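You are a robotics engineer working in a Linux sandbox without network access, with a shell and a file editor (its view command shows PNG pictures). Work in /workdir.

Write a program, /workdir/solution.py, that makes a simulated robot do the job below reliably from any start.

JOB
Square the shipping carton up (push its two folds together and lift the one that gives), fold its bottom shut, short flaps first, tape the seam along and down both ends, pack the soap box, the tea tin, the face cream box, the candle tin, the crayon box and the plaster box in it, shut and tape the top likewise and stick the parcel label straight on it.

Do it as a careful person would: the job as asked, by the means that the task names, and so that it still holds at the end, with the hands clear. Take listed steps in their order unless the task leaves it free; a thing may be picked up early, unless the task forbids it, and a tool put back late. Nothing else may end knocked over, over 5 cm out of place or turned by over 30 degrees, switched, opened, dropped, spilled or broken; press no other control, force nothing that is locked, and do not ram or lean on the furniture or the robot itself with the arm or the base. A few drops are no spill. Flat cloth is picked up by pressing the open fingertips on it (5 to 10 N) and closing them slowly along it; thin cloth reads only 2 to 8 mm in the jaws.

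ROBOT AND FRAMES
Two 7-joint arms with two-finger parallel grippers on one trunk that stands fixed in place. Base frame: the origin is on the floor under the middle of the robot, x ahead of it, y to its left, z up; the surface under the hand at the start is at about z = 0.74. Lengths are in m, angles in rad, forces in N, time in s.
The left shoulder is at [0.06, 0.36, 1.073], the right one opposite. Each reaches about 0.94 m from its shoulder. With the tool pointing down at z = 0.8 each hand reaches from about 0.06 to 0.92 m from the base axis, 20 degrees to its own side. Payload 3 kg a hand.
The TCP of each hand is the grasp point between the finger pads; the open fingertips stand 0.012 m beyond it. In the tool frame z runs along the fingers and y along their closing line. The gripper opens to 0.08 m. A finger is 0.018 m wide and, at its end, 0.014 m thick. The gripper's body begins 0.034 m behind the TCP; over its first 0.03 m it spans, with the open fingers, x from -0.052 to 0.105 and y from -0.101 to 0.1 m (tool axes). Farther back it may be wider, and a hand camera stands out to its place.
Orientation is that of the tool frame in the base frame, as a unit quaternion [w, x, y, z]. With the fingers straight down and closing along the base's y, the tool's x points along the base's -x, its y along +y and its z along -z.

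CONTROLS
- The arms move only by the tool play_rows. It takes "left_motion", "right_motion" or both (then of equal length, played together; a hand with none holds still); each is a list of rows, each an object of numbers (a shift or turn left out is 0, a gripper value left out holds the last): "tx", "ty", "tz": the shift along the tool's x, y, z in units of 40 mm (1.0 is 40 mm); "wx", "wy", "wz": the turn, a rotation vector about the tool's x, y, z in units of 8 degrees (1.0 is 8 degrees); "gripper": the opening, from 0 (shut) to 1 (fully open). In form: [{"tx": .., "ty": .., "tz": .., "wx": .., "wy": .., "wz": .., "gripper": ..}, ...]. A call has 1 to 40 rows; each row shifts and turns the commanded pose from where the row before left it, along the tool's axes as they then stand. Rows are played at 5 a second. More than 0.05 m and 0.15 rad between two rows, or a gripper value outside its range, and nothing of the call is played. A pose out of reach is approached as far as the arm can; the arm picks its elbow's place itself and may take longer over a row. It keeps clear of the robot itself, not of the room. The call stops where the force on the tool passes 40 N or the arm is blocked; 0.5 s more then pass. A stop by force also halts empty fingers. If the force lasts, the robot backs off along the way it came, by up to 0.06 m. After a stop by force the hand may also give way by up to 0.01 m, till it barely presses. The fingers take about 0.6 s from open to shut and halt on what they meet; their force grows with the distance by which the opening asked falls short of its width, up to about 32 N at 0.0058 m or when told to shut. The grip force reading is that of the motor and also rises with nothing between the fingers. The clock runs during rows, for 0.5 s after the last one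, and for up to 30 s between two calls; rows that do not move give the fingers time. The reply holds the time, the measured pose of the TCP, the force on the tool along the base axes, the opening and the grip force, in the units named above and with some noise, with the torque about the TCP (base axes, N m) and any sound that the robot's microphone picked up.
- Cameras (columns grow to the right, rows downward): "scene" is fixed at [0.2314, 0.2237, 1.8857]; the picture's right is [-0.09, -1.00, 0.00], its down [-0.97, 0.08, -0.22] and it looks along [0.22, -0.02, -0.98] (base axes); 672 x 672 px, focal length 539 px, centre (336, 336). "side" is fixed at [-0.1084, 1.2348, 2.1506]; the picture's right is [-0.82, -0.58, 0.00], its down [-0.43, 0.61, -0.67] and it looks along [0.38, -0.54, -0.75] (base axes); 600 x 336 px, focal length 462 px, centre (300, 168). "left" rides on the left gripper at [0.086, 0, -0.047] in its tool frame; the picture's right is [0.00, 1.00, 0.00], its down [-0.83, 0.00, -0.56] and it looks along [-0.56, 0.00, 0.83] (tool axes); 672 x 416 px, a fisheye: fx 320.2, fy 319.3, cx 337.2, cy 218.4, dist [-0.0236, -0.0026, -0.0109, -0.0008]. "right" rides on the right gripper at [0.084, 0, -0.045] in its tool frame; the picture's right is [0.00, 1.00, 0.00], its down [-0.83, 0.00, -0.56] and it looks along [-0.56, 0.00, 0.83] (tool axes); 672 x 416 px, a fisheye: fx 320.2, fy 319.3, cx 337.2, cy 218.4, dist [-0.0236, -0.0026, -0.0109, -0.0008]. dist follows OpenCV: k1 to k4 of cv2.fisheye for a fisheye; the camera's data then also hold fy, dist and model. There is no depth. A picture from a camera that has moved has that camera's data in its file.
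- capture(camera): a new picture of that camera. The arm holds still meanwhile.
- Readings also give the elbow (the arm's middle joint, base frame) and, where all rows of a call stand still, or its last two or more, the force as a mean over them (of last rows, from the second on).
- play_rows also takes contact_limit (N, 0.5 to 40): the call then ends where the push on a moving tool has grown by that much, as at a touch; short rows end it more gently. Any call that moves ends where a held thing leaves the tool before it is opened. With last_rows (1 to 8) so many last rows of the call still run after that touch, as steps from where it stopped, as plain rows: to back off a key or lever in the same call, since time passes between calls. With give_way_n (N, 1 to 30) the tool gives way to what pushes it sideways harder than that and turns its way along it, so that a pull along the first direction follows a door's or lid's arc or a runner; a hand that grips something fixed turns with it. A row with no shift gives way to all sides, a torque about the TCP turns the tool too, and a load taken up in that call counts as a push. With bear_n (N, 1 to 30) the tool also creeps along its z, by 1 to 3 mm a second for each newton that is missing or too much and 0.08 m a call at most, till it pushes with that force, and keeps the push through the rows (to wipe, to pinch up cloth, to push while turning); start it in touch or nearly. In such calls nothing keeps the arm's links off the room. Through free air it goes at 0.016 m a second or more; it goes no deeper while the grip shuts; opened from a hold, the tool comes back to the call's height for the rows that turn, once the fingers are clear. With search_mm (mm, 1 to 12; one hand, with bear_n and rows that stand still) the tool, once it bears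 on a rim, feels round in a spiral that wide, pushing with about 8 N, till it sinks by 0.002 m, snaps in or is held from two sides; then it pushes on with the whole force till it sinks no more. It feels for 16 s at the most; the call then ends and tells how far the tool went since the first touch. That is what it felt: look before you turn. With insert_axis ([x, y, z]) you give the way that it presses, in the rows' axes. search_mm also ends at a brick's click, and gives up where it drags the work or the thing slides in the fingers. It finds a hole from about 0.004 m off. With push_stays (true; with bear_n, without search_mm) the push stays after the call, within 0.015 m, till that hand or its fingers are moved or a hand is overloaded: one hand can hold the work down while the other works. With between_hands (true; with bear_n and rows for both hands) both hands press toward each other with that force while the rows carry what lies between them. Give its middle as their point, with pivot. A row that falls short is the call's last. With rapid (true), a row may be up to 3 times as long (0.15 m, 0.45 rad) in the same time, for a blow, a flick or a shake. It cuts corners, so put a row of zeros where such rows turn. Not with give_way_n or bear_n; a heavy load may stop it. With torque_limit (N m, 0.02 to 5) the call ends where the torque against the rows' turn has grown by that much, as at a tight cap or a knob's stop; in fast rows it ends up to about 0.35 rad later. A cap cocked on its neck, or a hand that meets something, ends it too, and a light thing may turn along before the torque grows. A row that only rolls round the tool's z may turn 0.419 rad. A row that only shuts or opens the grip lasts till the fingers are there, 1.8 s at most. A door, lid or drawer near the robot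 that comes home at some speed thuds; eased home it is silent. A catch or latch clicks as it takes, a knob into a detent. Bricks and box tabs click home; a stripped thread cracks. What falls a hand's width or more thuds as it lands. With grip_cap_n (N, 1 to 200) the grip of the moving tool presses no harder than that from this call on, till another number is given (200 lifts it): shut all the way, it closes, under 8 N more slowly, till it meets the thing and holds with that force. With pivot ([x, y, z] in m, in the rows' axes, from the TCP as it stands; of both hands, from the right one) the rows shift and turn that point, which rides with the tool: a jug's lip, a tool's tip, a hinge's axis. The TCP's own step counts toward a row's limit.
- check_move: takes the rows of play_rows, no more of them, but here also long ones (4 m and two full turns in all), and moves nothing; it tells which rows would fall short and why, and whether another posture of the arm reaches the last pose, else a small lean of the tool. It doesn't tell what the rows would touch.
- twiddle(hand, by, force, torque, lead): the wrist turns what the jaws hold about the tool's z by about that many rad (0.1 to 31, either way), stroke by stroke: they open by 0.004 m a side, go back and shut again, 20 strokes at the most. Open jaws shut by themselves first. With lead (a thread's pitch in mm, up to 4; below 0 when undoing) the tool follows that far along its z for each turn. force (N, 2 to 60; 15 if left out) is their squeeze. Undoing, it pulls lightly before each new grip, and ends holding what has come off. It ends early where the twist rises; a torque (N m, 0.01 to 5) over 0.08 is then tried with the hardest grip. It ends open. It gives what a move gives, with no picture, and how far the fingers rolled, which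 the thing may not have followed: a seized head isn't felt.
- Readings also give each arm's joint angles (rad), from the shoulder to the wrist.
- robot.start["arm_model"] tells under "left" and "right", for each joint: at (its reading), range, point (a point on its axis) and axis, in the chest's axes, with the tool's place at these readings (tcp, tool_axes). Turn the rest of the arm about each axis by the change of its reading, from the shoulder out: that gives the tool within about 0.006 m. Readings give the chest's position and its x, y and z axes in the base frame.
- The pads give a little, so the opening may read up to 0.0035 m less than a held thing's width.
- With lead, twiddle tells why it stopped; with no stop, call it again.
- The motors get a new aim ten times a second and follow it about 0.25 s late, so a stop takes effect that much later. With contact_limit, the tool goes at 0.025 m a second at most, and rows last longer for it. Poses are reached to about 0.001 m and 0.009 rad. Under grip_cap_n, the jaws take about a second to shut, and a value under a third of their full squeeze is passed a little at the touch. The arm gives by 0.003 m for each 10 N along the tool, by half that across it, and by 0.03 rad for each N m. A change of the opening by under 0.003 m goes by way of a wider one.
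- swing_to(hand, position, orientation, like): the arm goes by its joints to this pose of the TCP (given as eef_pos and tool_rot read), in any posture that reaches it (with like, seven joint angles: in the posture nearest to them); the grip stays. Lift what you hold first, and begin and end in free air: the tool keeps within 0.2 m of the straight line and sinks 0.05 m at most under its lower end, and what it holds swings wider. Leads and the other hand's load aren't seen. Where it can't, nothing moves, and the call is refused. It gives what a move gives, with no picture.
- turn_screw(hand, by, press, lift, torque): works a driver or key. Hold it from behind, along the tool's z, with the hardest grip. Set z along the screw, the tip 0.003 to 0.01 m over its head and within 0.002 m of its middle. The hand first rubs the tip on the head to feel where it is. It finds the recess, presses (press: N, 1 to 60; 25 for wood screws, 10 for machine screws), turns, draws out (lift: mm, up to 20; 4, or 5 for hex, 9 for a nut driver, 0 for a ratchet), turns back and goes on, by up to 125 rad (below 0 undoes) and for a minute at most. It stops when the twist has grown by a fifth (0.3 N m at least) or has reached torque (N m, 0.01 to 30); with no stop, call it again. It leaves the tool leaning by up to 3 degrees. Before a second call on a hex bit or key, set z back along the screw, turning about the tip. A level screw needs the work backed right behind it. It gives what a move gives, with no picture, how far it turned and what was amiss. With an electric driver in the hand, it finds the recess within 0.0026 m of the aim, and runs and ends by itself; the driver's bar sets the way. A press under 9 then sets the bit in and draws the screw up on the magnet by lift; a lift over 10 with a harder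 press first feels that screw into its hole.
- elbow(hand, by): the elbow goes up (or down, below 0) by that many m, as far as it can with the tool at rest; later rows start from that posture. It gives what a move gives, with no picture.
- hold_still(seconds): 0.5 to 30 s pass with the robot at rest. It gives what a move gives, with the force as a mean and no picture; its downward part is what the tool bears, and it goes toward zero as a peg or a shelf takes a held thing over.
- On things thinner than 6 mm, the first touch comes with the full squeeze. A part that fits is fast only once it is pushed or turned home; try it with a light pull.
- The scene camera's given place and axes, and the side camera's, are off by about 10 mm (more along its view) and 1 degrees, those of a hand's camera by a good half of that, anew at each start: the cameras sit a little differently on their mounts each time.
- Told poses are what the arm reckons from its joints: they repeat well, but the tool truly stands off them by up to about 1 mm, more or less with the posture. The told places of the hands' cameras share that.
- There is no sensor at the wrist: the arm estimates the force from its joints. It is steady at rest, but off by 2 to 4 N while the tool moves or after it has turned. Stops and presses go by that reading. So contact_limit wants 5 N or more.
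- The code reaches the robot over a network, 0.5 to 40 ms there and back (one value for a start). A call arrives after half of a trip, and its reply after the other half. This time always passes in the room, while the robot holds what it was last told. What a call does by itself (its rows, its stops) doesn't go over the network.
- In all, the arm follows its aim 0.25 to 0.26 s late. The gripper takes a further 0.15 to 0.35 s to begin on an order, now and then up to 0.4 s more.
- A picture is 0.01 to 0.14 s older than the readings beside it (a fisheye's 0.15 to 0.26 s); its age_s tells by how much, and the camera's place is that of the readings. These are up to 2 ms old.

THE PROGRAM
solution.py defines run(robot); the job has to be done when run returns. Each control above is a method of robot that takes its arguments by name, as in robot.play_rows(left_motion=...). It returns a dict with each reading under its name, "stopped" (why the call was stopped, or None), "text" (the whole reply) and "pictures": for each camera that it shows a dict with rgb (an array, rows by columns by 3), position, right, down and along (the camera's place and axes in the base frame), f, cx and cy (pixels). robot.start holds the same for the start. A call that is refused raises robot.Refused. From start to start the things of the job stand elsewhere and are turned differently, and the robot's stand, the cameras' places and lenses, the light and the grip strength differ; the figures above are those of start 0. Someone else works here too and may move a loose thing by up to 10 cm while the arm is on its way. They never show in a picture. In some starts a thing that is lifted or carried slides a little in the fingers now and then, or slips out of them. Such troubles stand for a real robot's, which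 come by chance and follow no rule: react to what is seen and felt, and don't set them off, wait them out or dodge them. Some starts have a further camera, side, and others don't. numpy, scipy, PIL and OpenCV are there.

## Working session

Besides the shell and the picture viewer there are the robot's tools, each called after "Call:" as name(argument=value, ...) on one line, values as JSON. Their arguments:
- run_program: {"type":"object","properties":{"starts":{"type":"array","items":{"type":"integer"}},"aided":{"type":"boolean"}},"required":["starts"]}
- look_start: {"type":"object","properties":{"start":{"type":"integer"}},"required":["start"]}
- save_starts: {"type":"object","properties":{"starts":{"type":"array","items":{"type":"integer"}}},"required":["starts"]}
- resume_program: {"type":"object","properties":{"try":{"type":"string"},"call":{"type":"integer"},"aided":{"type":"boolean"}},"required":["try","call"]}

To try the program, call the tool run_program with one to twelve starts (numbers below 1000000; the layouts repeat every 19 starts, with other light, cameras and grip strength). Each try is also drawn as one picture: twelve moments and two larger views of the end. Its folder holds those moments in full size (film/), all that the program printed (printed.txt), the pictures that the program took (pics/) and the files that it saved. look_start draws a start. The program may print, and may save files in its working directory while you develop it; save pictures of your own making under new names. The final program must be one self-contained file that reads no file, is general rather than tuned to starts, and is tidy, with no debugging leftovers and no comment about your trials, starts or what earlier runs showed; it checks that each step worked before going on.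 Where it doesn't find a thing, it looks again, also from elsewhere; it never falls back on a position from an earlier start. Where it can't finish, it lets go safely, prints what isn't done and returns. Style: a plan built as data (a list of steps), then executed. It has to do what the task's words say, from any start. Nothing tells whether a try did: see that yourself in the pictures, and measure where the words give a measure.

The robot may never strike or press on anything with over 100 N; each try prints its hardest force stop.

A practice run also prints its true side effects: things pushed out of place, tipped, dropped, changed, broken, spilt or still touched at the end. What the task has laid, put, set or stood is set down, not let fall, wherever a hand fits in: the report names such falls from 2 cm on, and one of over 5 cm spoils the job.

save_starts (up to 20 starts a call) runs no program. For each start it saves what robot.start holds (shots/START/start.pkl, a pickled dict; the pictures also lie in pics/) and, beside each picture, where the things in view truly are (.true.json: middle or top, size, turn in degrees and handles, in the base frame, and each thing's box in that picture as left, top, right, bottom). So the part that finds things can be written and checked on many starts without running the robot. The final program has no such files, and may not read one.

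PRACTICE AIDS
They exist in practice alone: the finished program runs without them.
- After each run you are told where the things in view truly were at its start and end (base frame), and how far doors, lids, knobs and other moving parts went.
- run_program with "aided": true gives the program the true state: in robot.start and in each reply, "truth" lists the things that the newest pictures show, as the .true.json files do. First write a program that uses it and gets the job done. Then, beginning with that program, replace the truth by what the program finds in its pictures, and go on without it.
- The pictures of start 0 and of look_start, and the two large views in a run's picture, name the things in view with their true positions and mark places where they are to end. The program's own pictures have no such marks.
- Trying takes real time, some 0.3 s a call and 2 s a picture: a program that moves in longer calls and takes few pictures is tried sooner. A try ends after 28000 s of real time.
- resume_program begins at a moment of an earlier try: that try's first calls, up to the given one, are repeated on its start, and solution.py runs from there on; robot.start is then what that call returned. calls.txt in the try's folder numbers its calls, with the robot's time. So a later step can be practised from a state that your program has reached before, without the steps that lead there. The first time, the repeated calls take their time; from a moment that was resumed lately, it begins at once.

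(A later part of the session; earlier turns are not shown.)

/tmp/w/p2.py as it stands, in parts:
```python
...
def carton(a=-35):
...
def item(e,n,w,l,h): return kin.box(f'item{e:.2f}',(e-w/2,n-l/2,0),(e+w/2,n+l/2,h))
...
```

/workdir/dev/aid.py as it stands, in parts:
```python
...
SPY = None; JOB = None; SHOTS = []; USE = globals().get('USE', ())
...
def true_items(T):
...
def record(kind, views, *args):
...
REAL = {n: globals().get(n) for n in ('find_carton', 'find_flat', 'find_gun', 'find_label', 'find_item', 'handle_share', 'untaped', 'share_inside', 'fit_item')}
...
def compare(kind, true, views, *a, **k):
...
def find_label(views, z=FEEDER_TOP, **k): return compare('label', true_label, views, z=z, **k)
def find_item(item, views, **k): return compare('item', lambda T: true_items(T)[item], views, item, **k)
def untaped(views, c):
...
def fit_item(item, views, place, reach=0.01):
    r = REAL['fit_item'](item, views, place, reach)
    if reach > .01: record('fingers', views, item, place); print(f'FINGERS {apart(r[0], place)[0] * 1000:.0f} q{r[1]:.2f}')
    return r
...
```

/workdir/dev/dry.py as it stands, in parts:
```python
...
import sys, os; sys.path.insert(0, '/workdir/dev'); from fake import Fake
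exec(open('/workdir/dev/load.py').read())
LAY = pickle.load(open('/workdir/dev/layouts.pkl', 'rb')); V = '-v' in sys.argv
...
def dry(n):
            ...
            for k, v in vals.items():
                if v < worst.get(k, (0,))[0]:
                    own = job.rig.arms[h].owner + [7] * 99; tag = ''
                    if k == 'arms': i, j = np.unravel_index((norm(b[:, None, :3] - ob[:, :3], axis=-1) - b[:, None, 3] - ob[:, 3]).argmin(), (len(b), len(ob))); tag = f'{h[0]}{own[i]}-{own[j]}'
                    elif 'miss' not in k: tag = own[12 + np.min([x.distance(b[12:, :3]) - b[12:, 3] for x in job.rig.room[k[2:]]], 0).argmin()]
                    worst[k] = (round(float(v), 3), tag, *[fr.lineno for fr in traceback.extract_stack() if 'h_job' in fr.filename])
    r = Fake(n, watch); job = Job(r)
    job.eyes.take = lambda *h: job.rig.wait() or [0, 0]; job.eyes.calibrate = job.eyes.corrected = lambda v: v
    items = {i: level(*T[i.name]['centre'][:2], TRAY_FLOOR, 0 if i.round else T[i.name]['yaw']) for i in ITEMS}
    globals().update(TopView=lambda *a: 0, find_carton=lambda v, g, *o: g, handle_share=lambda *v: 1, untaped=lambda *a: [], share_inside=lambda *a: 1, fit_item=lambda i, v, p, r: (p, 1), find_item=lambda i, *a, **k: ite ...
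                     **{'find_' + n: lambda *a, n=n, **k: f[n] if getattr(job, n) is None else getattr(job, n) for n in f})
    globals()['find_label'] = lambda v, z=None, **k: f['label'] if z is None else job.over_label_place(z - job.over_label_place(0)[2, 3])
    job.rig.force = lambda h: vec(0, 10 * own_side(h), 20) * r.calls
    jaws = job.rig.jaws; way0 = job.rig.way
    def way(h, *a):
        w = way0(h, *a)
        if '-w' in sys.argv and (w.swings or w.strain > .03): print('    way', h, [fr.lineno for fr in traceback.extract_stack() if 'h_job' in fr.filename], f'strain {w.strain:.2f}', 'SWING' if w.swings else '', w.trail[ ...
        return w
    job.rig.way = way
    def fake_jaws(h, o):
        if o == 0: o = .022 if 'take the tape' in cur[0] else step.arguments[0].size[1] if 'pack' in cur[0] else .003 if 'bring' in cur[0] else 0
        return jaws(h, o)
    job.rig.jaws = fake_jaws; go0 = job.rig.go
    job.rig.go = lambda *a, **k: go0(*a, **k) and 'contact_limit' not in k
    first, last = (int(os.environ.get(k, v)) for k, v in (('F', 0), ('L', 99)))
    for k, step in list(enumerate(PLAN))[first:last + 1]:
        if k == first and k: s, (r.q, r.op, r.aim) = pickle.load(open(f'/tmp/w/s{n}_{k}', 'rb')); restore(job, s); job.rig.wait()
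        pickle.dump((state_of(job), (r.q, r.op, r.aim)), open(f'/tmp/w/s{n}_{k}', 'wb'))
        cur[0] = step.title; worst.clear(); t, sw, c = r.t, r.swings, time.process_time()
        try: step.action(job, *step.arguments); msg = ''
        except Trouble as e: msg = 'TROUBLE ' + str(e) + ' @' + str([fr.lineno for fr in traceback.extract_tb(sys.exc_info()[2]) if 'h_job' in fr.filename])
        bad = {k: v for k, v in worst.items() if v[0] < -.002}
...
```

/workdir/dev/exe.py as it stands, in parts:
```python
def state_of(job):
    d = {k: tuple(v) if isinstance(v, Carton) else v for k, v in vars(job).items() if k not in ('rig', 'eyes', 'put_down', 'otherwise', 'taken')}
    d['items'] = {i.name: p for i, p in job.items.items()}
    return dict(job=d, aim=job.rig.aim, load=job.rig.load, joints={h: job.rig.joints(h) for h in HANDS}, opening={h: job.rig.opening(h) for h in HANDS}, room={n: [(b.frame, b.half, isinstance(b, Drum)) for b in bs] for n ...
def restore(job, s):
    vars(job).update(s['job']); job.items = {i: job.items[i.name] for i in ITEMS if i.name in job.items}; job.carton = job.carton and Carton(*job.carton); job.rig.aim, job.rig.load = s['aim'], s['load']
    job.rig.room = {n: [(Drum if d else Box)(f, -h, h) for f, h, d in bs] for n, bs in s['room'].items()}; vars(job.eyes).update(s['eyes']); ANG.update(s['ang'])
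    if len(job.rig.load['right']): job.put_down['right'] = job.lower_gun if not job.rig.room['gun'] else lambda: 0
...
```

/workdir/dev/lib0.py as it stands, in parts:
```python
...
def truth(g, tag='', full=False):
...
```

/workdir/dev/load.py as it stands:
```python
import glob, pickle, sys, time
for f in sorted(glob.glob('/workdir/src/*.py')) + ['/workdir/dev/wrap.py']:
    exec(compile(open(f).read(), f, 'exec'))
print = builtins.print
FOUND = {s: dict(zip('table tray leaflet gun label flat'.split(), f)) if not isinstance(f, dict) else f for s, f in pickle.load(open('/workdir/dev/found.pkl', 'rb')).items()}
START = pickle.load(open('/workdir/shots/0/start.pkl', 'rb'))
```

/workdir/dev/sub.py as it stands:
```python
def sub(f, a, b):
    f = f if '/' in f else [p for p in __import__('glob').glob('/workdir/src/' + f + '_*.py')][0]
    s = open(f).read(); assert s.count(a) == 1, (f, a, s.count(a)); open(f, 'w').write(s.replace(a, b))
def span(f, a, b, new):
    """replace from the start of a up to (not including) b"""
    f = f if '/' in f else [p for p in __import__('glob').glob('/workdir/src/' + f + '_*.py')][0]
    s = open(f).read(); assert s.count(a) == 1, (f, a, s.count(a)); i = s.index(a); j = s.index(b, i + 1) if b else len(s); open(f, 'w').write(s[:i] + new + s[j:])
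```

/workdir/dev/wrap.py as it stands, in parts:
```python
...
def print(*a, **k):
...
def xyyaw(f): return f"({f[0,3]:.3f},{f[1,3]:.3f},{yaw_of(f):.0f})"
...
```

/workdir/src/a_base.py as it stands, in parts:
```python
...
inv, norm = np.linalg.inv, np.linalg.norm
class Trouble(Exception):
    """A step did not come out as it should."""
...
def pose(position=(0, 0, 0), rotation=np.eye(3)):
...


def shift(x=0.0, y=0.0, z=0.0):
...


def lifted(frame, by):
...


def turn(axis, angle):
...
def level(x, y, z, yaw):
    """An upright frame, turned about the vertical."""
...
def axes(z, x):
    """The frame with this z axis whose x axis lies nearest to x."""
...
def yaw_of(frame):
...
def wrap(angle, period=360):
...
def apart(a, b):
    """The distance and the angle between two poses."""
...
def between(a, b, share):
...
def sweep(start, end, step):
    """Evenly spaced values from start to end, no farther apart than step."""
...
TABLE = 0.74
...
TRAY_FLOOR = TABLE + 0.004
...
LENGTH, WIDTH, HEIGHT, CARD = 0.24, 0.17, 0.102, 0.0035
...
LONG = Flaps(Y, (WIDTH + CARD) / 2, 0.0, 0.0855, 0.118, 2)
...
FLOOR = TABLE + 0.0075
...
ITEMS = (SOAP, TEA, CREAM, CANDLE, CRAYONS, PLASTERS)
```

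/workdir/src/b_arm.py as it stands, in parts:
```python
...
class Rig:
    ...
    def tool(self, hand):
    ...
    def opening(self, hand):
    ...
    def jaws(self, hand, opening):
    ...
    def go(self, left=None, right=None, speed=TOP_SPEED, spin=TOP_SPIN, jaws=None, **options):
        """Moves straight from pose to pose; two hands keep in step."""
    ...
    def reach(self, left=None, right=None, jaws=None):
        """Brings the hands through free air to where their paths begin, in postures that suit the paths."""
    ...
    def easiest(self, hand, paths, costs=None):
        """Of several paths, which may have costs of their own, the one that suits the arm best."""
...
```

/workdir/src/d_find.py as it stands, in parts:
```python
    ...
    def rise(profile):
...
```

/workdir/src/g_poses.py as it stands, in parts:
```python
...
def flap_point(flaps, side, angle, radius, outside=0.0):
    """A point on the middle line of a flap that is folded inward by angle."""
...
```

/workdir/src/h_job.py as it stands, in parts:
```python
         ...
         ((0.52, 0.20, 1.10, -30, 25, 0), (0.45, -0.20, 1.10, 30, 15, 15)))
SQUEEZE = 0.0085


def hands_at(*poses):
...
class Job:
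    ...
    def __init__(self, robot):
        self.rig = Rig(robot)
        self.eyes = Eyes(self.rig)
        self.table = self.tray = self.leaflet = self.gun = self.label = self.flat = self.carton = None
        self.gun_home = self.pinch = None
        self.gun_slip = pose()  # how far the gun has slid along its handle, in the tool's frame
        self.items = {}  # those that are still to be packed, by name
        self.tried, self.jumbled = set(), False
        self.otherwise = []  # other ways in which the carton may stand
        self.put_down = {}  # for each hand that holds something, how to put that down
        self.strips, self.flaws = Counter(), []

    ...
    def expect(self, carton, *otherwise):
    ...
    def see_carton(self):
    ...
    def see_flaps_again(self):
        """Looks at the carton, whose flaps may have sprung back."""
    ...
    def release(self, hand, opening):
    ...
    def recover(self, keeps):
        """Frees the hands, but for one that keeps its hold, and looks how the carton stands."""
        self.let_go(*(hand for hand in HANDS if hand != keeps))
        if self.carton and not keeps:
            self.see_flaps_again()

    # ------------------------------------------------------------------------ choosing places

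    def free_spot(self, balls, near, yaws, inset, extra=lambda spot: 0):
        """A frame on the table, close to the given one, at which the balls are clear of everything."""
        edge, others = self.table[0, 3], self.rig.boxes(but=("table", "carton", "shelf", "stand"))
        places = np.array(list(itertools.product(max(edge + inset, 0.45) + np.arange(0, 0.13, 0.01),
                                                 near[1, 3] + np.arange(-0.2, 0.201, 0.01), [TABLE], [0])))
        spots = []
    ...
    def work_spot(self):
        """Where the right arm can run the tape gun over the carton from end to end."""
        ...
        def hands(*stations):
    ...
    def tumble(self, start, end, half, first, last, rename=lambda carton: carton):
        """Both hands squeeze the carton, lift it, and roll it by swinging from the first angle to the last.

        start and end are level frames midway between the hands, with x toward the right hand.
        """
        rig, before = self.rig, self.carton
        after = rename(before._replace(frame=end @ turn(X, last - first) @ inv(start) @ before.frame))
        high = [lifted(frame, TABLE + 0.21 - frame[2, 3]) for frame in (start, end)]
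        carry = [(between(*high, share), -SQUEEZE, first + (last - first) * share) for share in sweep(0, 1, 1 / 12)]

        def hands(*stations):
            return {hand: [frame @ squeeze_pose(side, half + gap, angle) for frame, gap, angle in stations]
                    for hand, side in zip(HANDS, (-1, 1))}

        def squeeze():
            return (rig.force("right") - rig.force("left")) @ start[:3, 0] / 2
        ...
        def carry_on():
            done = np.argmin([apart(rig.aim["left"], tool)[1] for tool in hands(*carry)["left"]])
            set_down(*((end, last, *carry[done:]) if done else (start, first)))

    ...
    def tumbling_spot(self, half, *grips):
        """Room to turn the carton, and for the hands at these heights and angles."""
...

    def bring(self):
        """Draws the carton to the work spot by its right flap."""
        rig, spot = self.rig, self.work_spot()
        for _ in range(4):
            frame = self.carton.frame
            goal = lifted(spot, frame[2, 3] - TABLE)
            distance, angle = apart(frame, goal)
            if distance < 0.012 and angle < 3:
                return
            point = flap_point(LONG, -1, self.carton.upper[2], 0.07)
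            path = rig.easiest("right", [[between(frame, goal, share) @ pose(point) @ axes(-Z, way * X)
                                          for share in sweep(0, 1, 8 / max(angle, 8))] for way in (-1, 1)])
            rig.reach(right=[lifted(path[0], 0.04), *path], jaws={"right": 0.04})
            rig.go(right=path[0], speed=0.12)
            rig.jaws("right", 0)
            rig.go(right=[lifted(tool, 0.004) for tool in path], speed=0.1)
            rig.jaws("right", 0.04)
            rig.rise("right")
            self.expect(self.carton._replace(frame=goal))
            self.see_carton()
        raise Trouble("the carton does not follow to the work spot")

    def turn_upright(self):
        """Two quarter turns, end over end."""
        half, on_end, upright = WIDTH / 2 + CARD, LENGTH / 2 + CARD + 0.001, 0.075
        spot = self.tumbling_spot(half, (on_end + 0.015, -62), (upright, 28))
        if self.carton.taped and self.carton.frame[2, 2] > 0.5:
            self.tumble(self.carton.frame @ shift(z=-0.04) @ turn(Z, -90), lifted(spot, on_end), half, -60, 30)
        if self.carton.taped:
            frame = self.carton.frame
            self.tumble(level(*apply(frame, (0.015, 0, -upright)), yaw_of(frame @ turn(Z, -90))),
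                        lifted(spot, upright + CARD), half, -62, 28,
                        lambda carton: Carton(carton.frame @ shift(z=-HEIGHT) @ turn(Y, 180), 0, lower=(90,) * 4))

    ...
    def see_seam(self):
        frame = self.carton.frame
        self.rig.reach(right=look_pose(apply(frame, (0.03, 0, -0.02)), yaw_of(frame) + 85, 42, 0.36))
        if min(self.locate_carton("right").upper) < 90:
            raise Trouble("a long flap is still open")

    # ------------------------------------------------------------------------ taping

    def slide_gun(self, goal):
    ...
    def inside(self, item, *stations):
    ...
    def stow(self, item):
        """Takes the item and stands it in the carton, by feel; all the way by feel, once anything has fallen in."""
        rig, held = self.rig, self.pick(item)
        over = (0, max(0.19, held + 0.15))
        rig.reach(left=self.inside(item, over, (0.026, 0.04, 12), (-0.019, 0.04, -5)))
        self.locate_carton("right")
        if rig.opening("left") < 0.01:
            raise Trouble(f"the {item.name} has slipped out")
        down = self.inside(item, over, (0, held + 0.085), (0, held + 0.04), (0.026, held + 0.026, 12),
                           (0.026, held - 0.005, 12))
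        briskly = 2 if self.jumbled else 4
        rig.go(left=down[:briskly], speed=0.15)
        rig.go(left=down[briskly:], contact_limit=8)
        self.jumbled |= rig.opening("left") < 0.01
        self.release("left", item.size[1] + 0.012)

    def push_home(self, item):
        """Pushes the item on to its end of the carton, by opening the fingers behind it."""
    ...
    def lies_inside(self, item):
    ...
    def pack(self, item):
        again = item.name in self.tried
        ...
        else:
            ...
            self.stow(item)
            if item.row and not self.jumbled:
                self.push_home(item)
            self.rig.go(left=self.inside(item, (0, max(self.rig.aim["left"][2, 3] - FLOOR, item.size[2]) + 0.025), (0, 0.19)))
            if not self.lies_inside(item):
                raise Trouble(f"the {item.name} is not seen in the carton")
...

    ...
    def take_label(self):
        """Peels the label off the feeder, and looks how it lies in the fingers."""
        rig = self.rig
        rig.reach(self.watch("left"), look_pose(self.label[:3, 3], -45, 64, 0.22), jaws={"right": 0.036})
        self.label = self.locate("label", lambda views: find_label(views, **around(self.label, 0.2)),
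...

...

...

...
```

```bash
cd /workdir; cat > /tmp/e.py <<'E'
exec(open('/workdir/dev/sub.py').read())
sub('h', '''        self.jumbled |= rig.opening("left") < 0.01
        self.release("left", item.size[1] + 0.012)
''', '''        on_floor = rig.opening("left") > 0.01 and rig.tool("left")[2, 3] < FLOOR + held + 0.012
        self.release("left", item.size[1] + 0.012)
        self.jumbled |= not on_floor
        if on_floor and item.row:
            self.push_home(item)
        else:
            rig.rise("left", by=0.025)
        rig.go(left=self.inside(item, (0, 0.19)))
''')
span('h', "            if item.row and not self.jumbled:", "            if not self.lies_inside(item):", "")
sub('h', "self.table = self.tray = self.leaflet = self.gun = self.label = self.flat = self.carton = None\n        self.gun_home = self.pinch = None",
    "self.table = self.tray = self.leaflet = self.gun = self.label = self.flat = self.carton = None\n        self.gun_home = self.carton_home = self.pinch = None")
sub('h', '''        if self.carton and not keeps:
            self.see_flaps_again()
''', '''        if self.carton and not keeps:
            self.see_flaps_again()
            if self.astray():
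                self.bring()

    def astray(self, distance=0.03, angle=7):
        if self.carton_home is None:
            return False
        return np.greater(apart(self.carton.frame, self.carton_home), (distance, angle)).any()
''')
sub('h', '"""Frees the hands, but for one that keeps its hold, and looks how the carton stands."""', '"""Frees the hands, but for one that keeps its hold, and sees to it that the carton is in its place."""')
span('h', "    def bring(self):", "    def turn_upright", '''    def draw_carton(self, goal):
        """Draws the carton over the table by its right flap."""
        rig, frame, angle = self.rig, self.carton.frame, self.carton.upper[2]
        pinch = pose(flap_point(LONG, -1, angle, 0.07)) @ turn(X, -angle * (angle < -15))
        shares = sweep(0, 1, 8 / max(apart(frame, goal)[1], 8))
        path = rig.easiest("right", [[between(frame, goal, share) @ pinch @ axes(-Z, way * X) for share in shares]
                                     for way in (-1, 1)])
        rig.reach(right=[path[0] @ shift(z=-0.04), *path], jaws={"right": 0.04})
        rig.go(right=path[0], speed=0.12)
        rig.jaws("right", 0)
        self.expect(self.carton._replace(frame=goal), self.carton)
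        rig.go(right=[lifted(tool, 0.004) for tool in path], speed=0.1)
        rig.jaws("right", 0.04)
        rig.go(right=rig.aim["right"] @ shift(z=-0.06))

    def bring(self):
        """Takes the carton to the work spot: by a flap or, once the flaps are folded, between both hands."""
        goal = self.carton_home = lifted(self.work_spot(), self.carton.frame[2, 3] - TABLE)
        for _ in range(4):
            if not self.astray(0.012, 3):
                return
            if self.carton.upper[2] > 30:
                self.tumble(self.carton.frame @ WAIST, goal @ WAIST, WIDTH / 2 + CARD, -15, -15)
            else:
                self.draw_carton(goal)
                self.see_carton()
        if self.astray():
            raise Trouble("the carton does not follow to the work spot")

''')
sub('h', "self.carton.frame @ shift(z=-0.04) @ turn(Z, -90), lifted", "self.carton.frame @ WAIST, lifted")
sub('h', "SQUEEZE = 0.0085\n", "SQUEEZE = 0.0085\nWAIST = shift(z=-0.04) @ turn(Z, -90)  # midway between hands on the carton's long walls\n")
sub('h', "        spot = self.tumbling_spot(half, (on_end", "        self.carton_home = None\n        spot = self.tumbling_spot(half, (on_end")
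sub('h', "high = [lifted(frame, TABLE + 0.21 - frame[2, 3]) for frame in (start, end)]", "high = [lifted(frame, 0.005 if first == last else TABLE + 0.21 - frame[2, 3]) for frame in (start, end)]")
sub('h', "done = np.argmin([apart(rig.aim[\"left\"], tool)[1] for tool", "done = np.argmin([norm(rig.aim[\"left\"] - tool) for tool")
sub('h', '''            raise Trouble("a long flap is still open")
''', '''            raise Trouble("a long flap is still open")
        if self.astray():
            raise Trouble("the carton has slid out of the tape gun's reach")
''')
sub('h', '''        """Peels the label off the feeder, and looks how it lies in the fingers."""
        rig = self.rig
''', '''        """Peels the label off the feeder, and looks how it lies in the fingers."""
        rig, self.carton_home = self.rig, None
''')
# dev tools
D = '/workdir/dev/'
sub(D + 'exe.py', "'otherwise', 'taken')}", "'otherwise')}")
sub(D + 'exe.py', "d['items'] = {i.name: p for i, p in job.items.items()}", "d['items'] = {n: i.place for n, i in job.items.items()}")
sub(D + 'exe.py', "job.items = {i: job.items[i.name] for i", "job.items = {i.name: i._replace(place=job.items[i.name]) for i")
sub(D + 'aid.py', "def find_item(item, views, **k): return compare('item', lambda T: true_items(T)[item], views, item, **k)", '''def find_item(items, views, **k):
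    seen = REAL['find_item'](items, views, **k); record('item', views, k, items[0]); e = SPY.truth.get(items[0].name)
    print('ITEM', items[0].name[:4], seen is not None and xyyaw(seen.place), *([seen.size] if seen and len(items) > 1 else []), *([] if e is None else ['truth', e['centre']] if seen is None else ['err', ((seen.place[:3, 3] + seen.size[2] / 2 * Z - e['centre']) * 1000).round(), round(wrap(yaw_of(seen.place) - e['yaw'], 90)) * (seen.shape != 'tin')])); return seen''')
sub(D + 'aid.py', "apart(r[0], place)", "apart(r[0].place, place)")
sub(D + 'dry.py', "items = {i: level(*T[i.name]['centre'][:2], TRAY_FLOOR, 0 if i.round else T[i.name]['yaw']) for i in ITEMS}", "items = {i.name: i._replace(place=level(*T[i.name]['centre'][:2], TRAY_FLOOR, 0 if i.shape == 'tin' else T[i.name]['yaw'])) for i in ITEMS}")
sub(D + 'dry.py', "fit_item=lambda i, v, p, r: (p, 1), find_item=lambda i, *a, **k: items[i]", "fit_item=lambda i, v, p, r: (i, 1), find_item=lambda i, *a, **k: items[i[0].name]")
sub(D + 'dry.py', "go0(*a, **k) and 'contact_limit' not in k", "go0(*a, **k)")
E
python3 /tmp/e.py; ./build; timeout 570 dev/dryall 0 3 7 12 2>&1 | grep -v "tape gun.*r table"
```

```text
2183 solution.py
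0 1 make room round the flat carton t=17 swings=1 cpu=1.1 {'r rack': (-0.018, 3, 213)}  (0.457,0.248,-95)
0 10 tape the bottom's seam and near end t=24 swings=1 cpu=2.5 {'arms': (-0.034, 'l7-7', 522)}  (0.376,0.144,14)
0 30 tape the top's seam and near end t=22 swings=0 cpu=0.3 {'arms': (-0.034, 'r7-7', 524, 514)}  (0.376,0.144,14)
0 total t=674 swings=25 calls=439 edge 0.25 work (0.376,0.144,14)
7 10 tape the bottom's seam and near end t=22 swings=0 cpu=0.1 {'arms': (-0.034, 'r7-7', 524, 514)}  (0.410,0.140,11)
7 30 tape the top's seam and near end t=22 swings=0 cpu=0.1 {'arms': (-0.034, 'l7-7', 522)}  (0.410,0.140,11)
7 total t=576 swings=9 calls=370 edge 0.35 work (0.410,0.140,11)
3 10 tape the bottom's seam and near end t=22 swings=0 cpu=0.1 {'arms': (-0.034, 'l7-7', 522)}  (0.564,0.034,-8)
3 30 tape the top's seam and near end t=22 swings=0 cpu=0.1 {'arms': (-0.034, 'l7-7', 522)}  (0.564,0.034,-8)
3 total t=575 swings=11 calls=381 edge 0.45 work (0.564,0.034,-8)
12 10 tape the bottom's seam and near end t=22 swings=0 cpu=0.1 {'arms': (-0.034, 'r7-7', 524, 514)}  (0.494,0.090,1)
12 30 tape the top's seam and near end t=22 swings=0 cpu=0.1 {'arms': (-0.034, 'r7-7', 524, 514)}  (0.494,0.090,1)
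12 total t=583 swings=12 calls=378 edge 0.4 work (0.494,0.090,1)
```

```bash
cd /workdir && ls && wc -l src/*.py && cat dev/sum && cat dev/exe.py && cat dev/aid.py
```

```text
bak
build
dev
pics
runs
shots
solution.py
src
start0
   218 src/a_base.py
   466 src/b_arm.py
   269 src/c_view.py
   205 src/d_find.py
    27 src/e_room.py
    22 src/f_eyes.py
   165 src/g_poses.py
   811 src/h_job.py
  2183 total
#!/bin/bash
# sum run_glob : notable lines
for d in /workdir/runs/$1*; do echo "--- $(basename $d)"; awk '/^== /{k=$2} /STOP|^TAPE|NOT SEEN|False|^LABEL|thud/{print k": "$0; next} /^CARTON/{s=$0; sub(/.*moved \[ */,"",s); if (s+0>14) print k": "$0; next} /^HANDLE/{h=h" "$2} /^INSIDE/{i=i" "$2} /^FINGERS/{f=f" "$2$3} /^WAY/{if ($3>.25) print k": "$1,$2,$3,$5} END{print "H"h" I"i" F"f}' $d/log.txt | sed -e 's/\([^0-9]\)0\.\([0-9]\)/\1.\2/g; s/ (the readings.*//; s/  */ /g; s/: the force on the tool passed its limit//' | cut -c1-190; done

def state_of(job):
    d = {k: tuple(v) if isinstance(v, Carton) else v for k, v in vars(job).items() if k not in ('rig', 'eyes', 'put_down', 'otherwise')}
    d['items'] = {n: i.place for n, i in job.items.items()}
    return dict(job=d, aim=job.rig.aim, load=job.rig.load, joints={h: job.rig.joints(h) for h in HANDS}, opening={h: job.rig.opening(h) for h in HANDS}, room={n: [(b.frame, b.half, isinstance(b, Drum)) for b in bs] for n, bs in job.rig.room.items()}, eyes={k: v for k, v in vars(job.eyes).items() if k in ('mounts', 'wood')}, ang=ANG)
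def restore(job, s):
    vars(job).update(s['job']); job.items = {i.name: i._replace(place=job.items[i.name]) for i in ITEMS if i.name in job.items}; job.carton = job.carton and Carton(*job.carton); job.rig.aim, job.rig.load = s['aim'], s['load']
    job.rig.room = {n: [(Drum if d else Box)(f, -h, h) for f, h, d in bs] for n, bs in s['room'].items()}; vars(job.eyes).update(s['eyes']); ANG.update(s['ang'])
    if len(job.rig.load['right']): job.put_down['right'] = job.lower_gun if not job.rig.room['gun'] else lambda: 0
def run(robot):
    global SPY, JOB
    SPY = Spy(robot); JOB = job = Job(SPY); states = {}; first = 0
    if 'RESUME' in globals():
        first, SPY.n, s, globals()['LAST'] = min(pickle.loads(zlib.decompress(base64.b64decode(RESUME))), key=lambda e: sum(norm(pickle.loads(e[2])['joints'][h] - job.rig.joints(h)) for h in HANDS)); restore(job, pickle.loads(s))
    def wrapped(k, step):
        def action(job, *a):
            global STEP; STEP = k
            states.setdefault(k, (k, SPY.n, pickle.dumps(state_of(job)))); pickle.dump(states, open('states.pkl', 'wb'))
            print(f'== {k} {step.title} (call {SPY.n}, cpu {time.process_time():.0f}, {time.strftime("%H:%M")})')
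            try: step.action(job, *a)
            except (Trouble, robot.Refused) as e:
                where = '>'.join(f'{f.name}:{f.lineno}' for f in traceback.extract_tb(e.__traceback__)[1:3]); print('TROUBLE', where); builtins.print(f'trouble {k} #{SPY.n} {where} {str(e)[:70]}')
                SPY.capture(camera='scene'); raise
        return step._replace(action=action)
    try: left = execute(job, [wrapped(*ks) for ks in enumerate(PLAN)][:globals().get('LAST', 99) + 1], first)
    except Exception: print(traceback.format_exc()); builtins.print('CRASH', traceback.format_exc()[-300:]); return
    builtins.print('flaws', job.flaws, 'left', len(left))

# ---- truth in place of sight
SPY = None; JOB = None; SHOTS = []; USE = globals().get('USE', ())
def body_points(wall, ang):
    """name -> (centre, pivot) in the frame with the bottom's rim up"""
    c = Carton(pose(), 90 - wall, [ang.get(n + ' bottom flap', 0) for n in ('left', 'right', 'front', 'back')], [ang.get(n + ' top flap', 0) for n in ('left', 'right', 'front', 'back')])
    names = [f'{s} {p}' for s in ('left', 'right', 'front', 'back') for p in ('wall', 'bottom flap', 'top flap')]
    return c, {n: (apply(f, (0, 0, l / 2)), f[:3, 3]) for n, (f, h, l) in zip(names, c.panels())}
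ANG = {}
def true_carton(truth, guess=None, raw=False):
    T = {(n[16:] or 'front wall'): e for n, e in truth.items() if n.startswith('shipping carton') and 'inside' not in n}
    for n, e in T.items():
        if 'now' in e: ANG['wall' if 'wall' in n else n] = 180 - e['now'] if n == 'back wall' else e['now']
    c, P = body_points(ANG.get('wall', 90), ANG); a, b = [], []
    for n, e in T.items():
        a.append(P[n][0]); b.append(e['centre'])
        if 'flap' in n: a.append(P[n][1]); b.append(e['pivot'])
    a, b = np.array(a), np.array(b); R, rms = Rotation.align_vectors(b - b.mean(0), a - a.mean(0))
    c = c._replace(frame=pose(b.mean(0) - R.apply(a.mean(0)), R.as_matrix()))
    if c.frame[2, 2] < -.7 and not raw:
        c = Carton(c.frame @ shift(z=-HEIGHT) @ turn(Y, 180), -c.skew, [c.lower[k] for k in (1, 0, 2, 3)], [c.upper[k] for k in (1, 0, 2, 3)])
    return c
def true_flat(T):
    c = T.get('shipping carton inside')
    if 'shipping carton' in T: C = vec(*T['shipping carton']['centre'][:2]); yaw = T['shipping carton']['yaw']
    elif c: yaw = c['yaw']; C = vec(*c['top'][:2]) + vec(-sin(yaw), cos(yaw)) * 0.0445
    else:
        k = true_carton(T); yaw = yaw_of(k.frame); C = apply(list(k.panels())[6][0], (0, 0, HEIGHT / 2))[:2]
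    if 'shipping carton back wall' in T:
        e = vec(*T['shipping carton back wall']['pivot'][:2]) - C; yaw = math.degrees(math.atan2(e[1], e[0]))
    return level(*C, TABLE, yaw)
def true_gun(T):
    e = T['blue tape gun']; return level(*e['handles'][0][:2], GUN_HEIGHT, e['yaw'])
def true_label(T):
    e = T['parcel label']; return level(*e['centre'], wrap(e['yaw'] + 90, 180))
def true_items(T):
    return {i: level(*T[i.name]['centre'][:2], T[i.name]['foot_top_z'][0], T[i.name]['yaw']) for i in ITEMS if i.name in T}
def show_carton(c): return f"{xyyaw(c.frame if abs(c.frame[2, 0]) < .7 else c.frame @ turn(Z, -90))} sk {c.skew:.0f} {np.int32(np.round(c.upper))}"
def record(kind, views, *args):
    SHOTS.append(dict(kind=kind, step=STEP, views=[(v.hand, v.number, v.frame, v.balls) for v in views], wood=JOB.eyes.wood, args=[tuple(a) if isinstance(a, tuple) else a for a in args], truth=dict(SPY.truth), ang=dict(ANG)))
    pickle.dump(SHOTS, open('shots.pkl', 'wb'))
_view_init = View.__init__
def _init(self, picture, hand, balls):
    _view_init(self, picture, hand, balls); self.number, self.balls = SPY.shots if SPY else 0, balls
View.__init__ = _init
REAL = {n: globals().get(n) for n in ('find_carton', 'find_flat', 'find_gun', 'find_label', 'find_item', 'handle_share', 'untaped', 'share_inside', 'fit_item')}
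def find_carton(views, guess, *more):
    seen = REAL['find_carton'](views, guess, *more)
    try:
        c = true_carton(SPY.truth)
        if np.trace(c.frame[:3, :2].T @ guess.frame[:3, :2]) < 0: c = Carton(c.frame @ turn(Z, 180), c.skew, *[[a[k] for k in (1, 0, 3, 2)] for a in c[2:4]])
    except Exception: c = None
    record('carton', views, guess, c or seen or guess, *more)
    if seen is None: print('CARTON NOT SEEN; guess', show_carton(guess), 'truth', c and show_carton(c))
    else: print('CARTON', show_carton(seen), 'moved', (apart(seen.frame, guess.frame) * vec(1000, 1)).round(), *(['err', ((seen.frame - c.frame)[:2, 3] * 1000).round(), round(apart(seen.frame, c.frame)[1]), round(seen.skew - c.skew), round(np.abs(np.subtract(seen.upper, c.upper)).max())] if c else []))
    return seen
def compare(kind, true, views, *a, **k):
    try: f = true(SPY.truth)
    except Exception: f = None
    seen = REAL['find_' + kind](*a, views, **k); record(kind, views, k, *a)
    print(kind.upper(), *[i.name[:4] for i in a], seen is not None and xyyaw(seen), *([] if f is None else ['truth', xyyaw(f)] if seen is None else ['err', ((seen - f)[:2, 3] * 1000).round(), round(wrap(yaw_of(seen) - yaw_of(f), 90))])); return seen
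def find_flat(views, **k): return compare('flat', true_flat, views, **k)
def find_gun(views, **k): return compare('gun', true_gun, views, **k)
def find_label(views, z=FEEDER_TOP, **k): return compare('label', true_label, views, z=z, **k)
def find_item(items, views, **k):
    seen = REAL['find_item'](items, views, **k); record('item', views, k, items[0]); e = SPY.truth.get(items[0].name)
    print('ITEM', items[0].name[:4], seen is not None and xyyaw(seen.place), *([seen.size] if seen and len(items) > 1 else []), *([] if e is None else ['truth', e['centre']] if seen is None else ['err', ((seen.place[:3, 3] + seen.size[2] / 2 * Z - e['centre']) * 1000).round(), round(wrap(yaw_of(seen.place) - e['yaw'], 90)) * (seen.shape != 'tin')])); return seen
def untaped(views, c):
    r = REAL['untaped'](views, c); record('tape', views, c); e = LENGTH / 2 + CARD
    f = lambda L: ''.join(str(int(np.clip(10 * tape_contrast(views, c, *s), 0, 9))) for s in L)
    print('TAPE', r, f([(-e, z, -X) for z in sweep(-.08, -.005, .005)]), f([(x, CARD / 2, Z) for x in sweep(-.11, .11, .02)]), f([(e, z, X) for z in sweep(-.005, -.08, .005)])); return r
def share_inside(item, views, c):
    r = REAL['share_inside'](item, views, c); record('inside', views, item, c); print(f'INSIDE {r:.2f}'); return r
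def fit_item(item, views, place, reach=0.01):
    r = REAL['fit_item'](item, views, place, reach)
    if reach > .01: record('fingers', views, item, place); print(f'FINGERS {apart(r[0].place, place)[0] * 1000:.0f} q{r[1]:.2f}')
    return r
_way = Rig.way
def _logged_way(self, hand, *a):
    w = _way(self, hand, *a)
    if w.strain > .08 or w.swings: print(f'WAY {hand} {w.strain:.2f} swings {len(w.swings)}', *([w.trail[0].round(1), w.trail[-1].round(1)] if w.swings else []))
    return w
Rig.way = _logged_way
```

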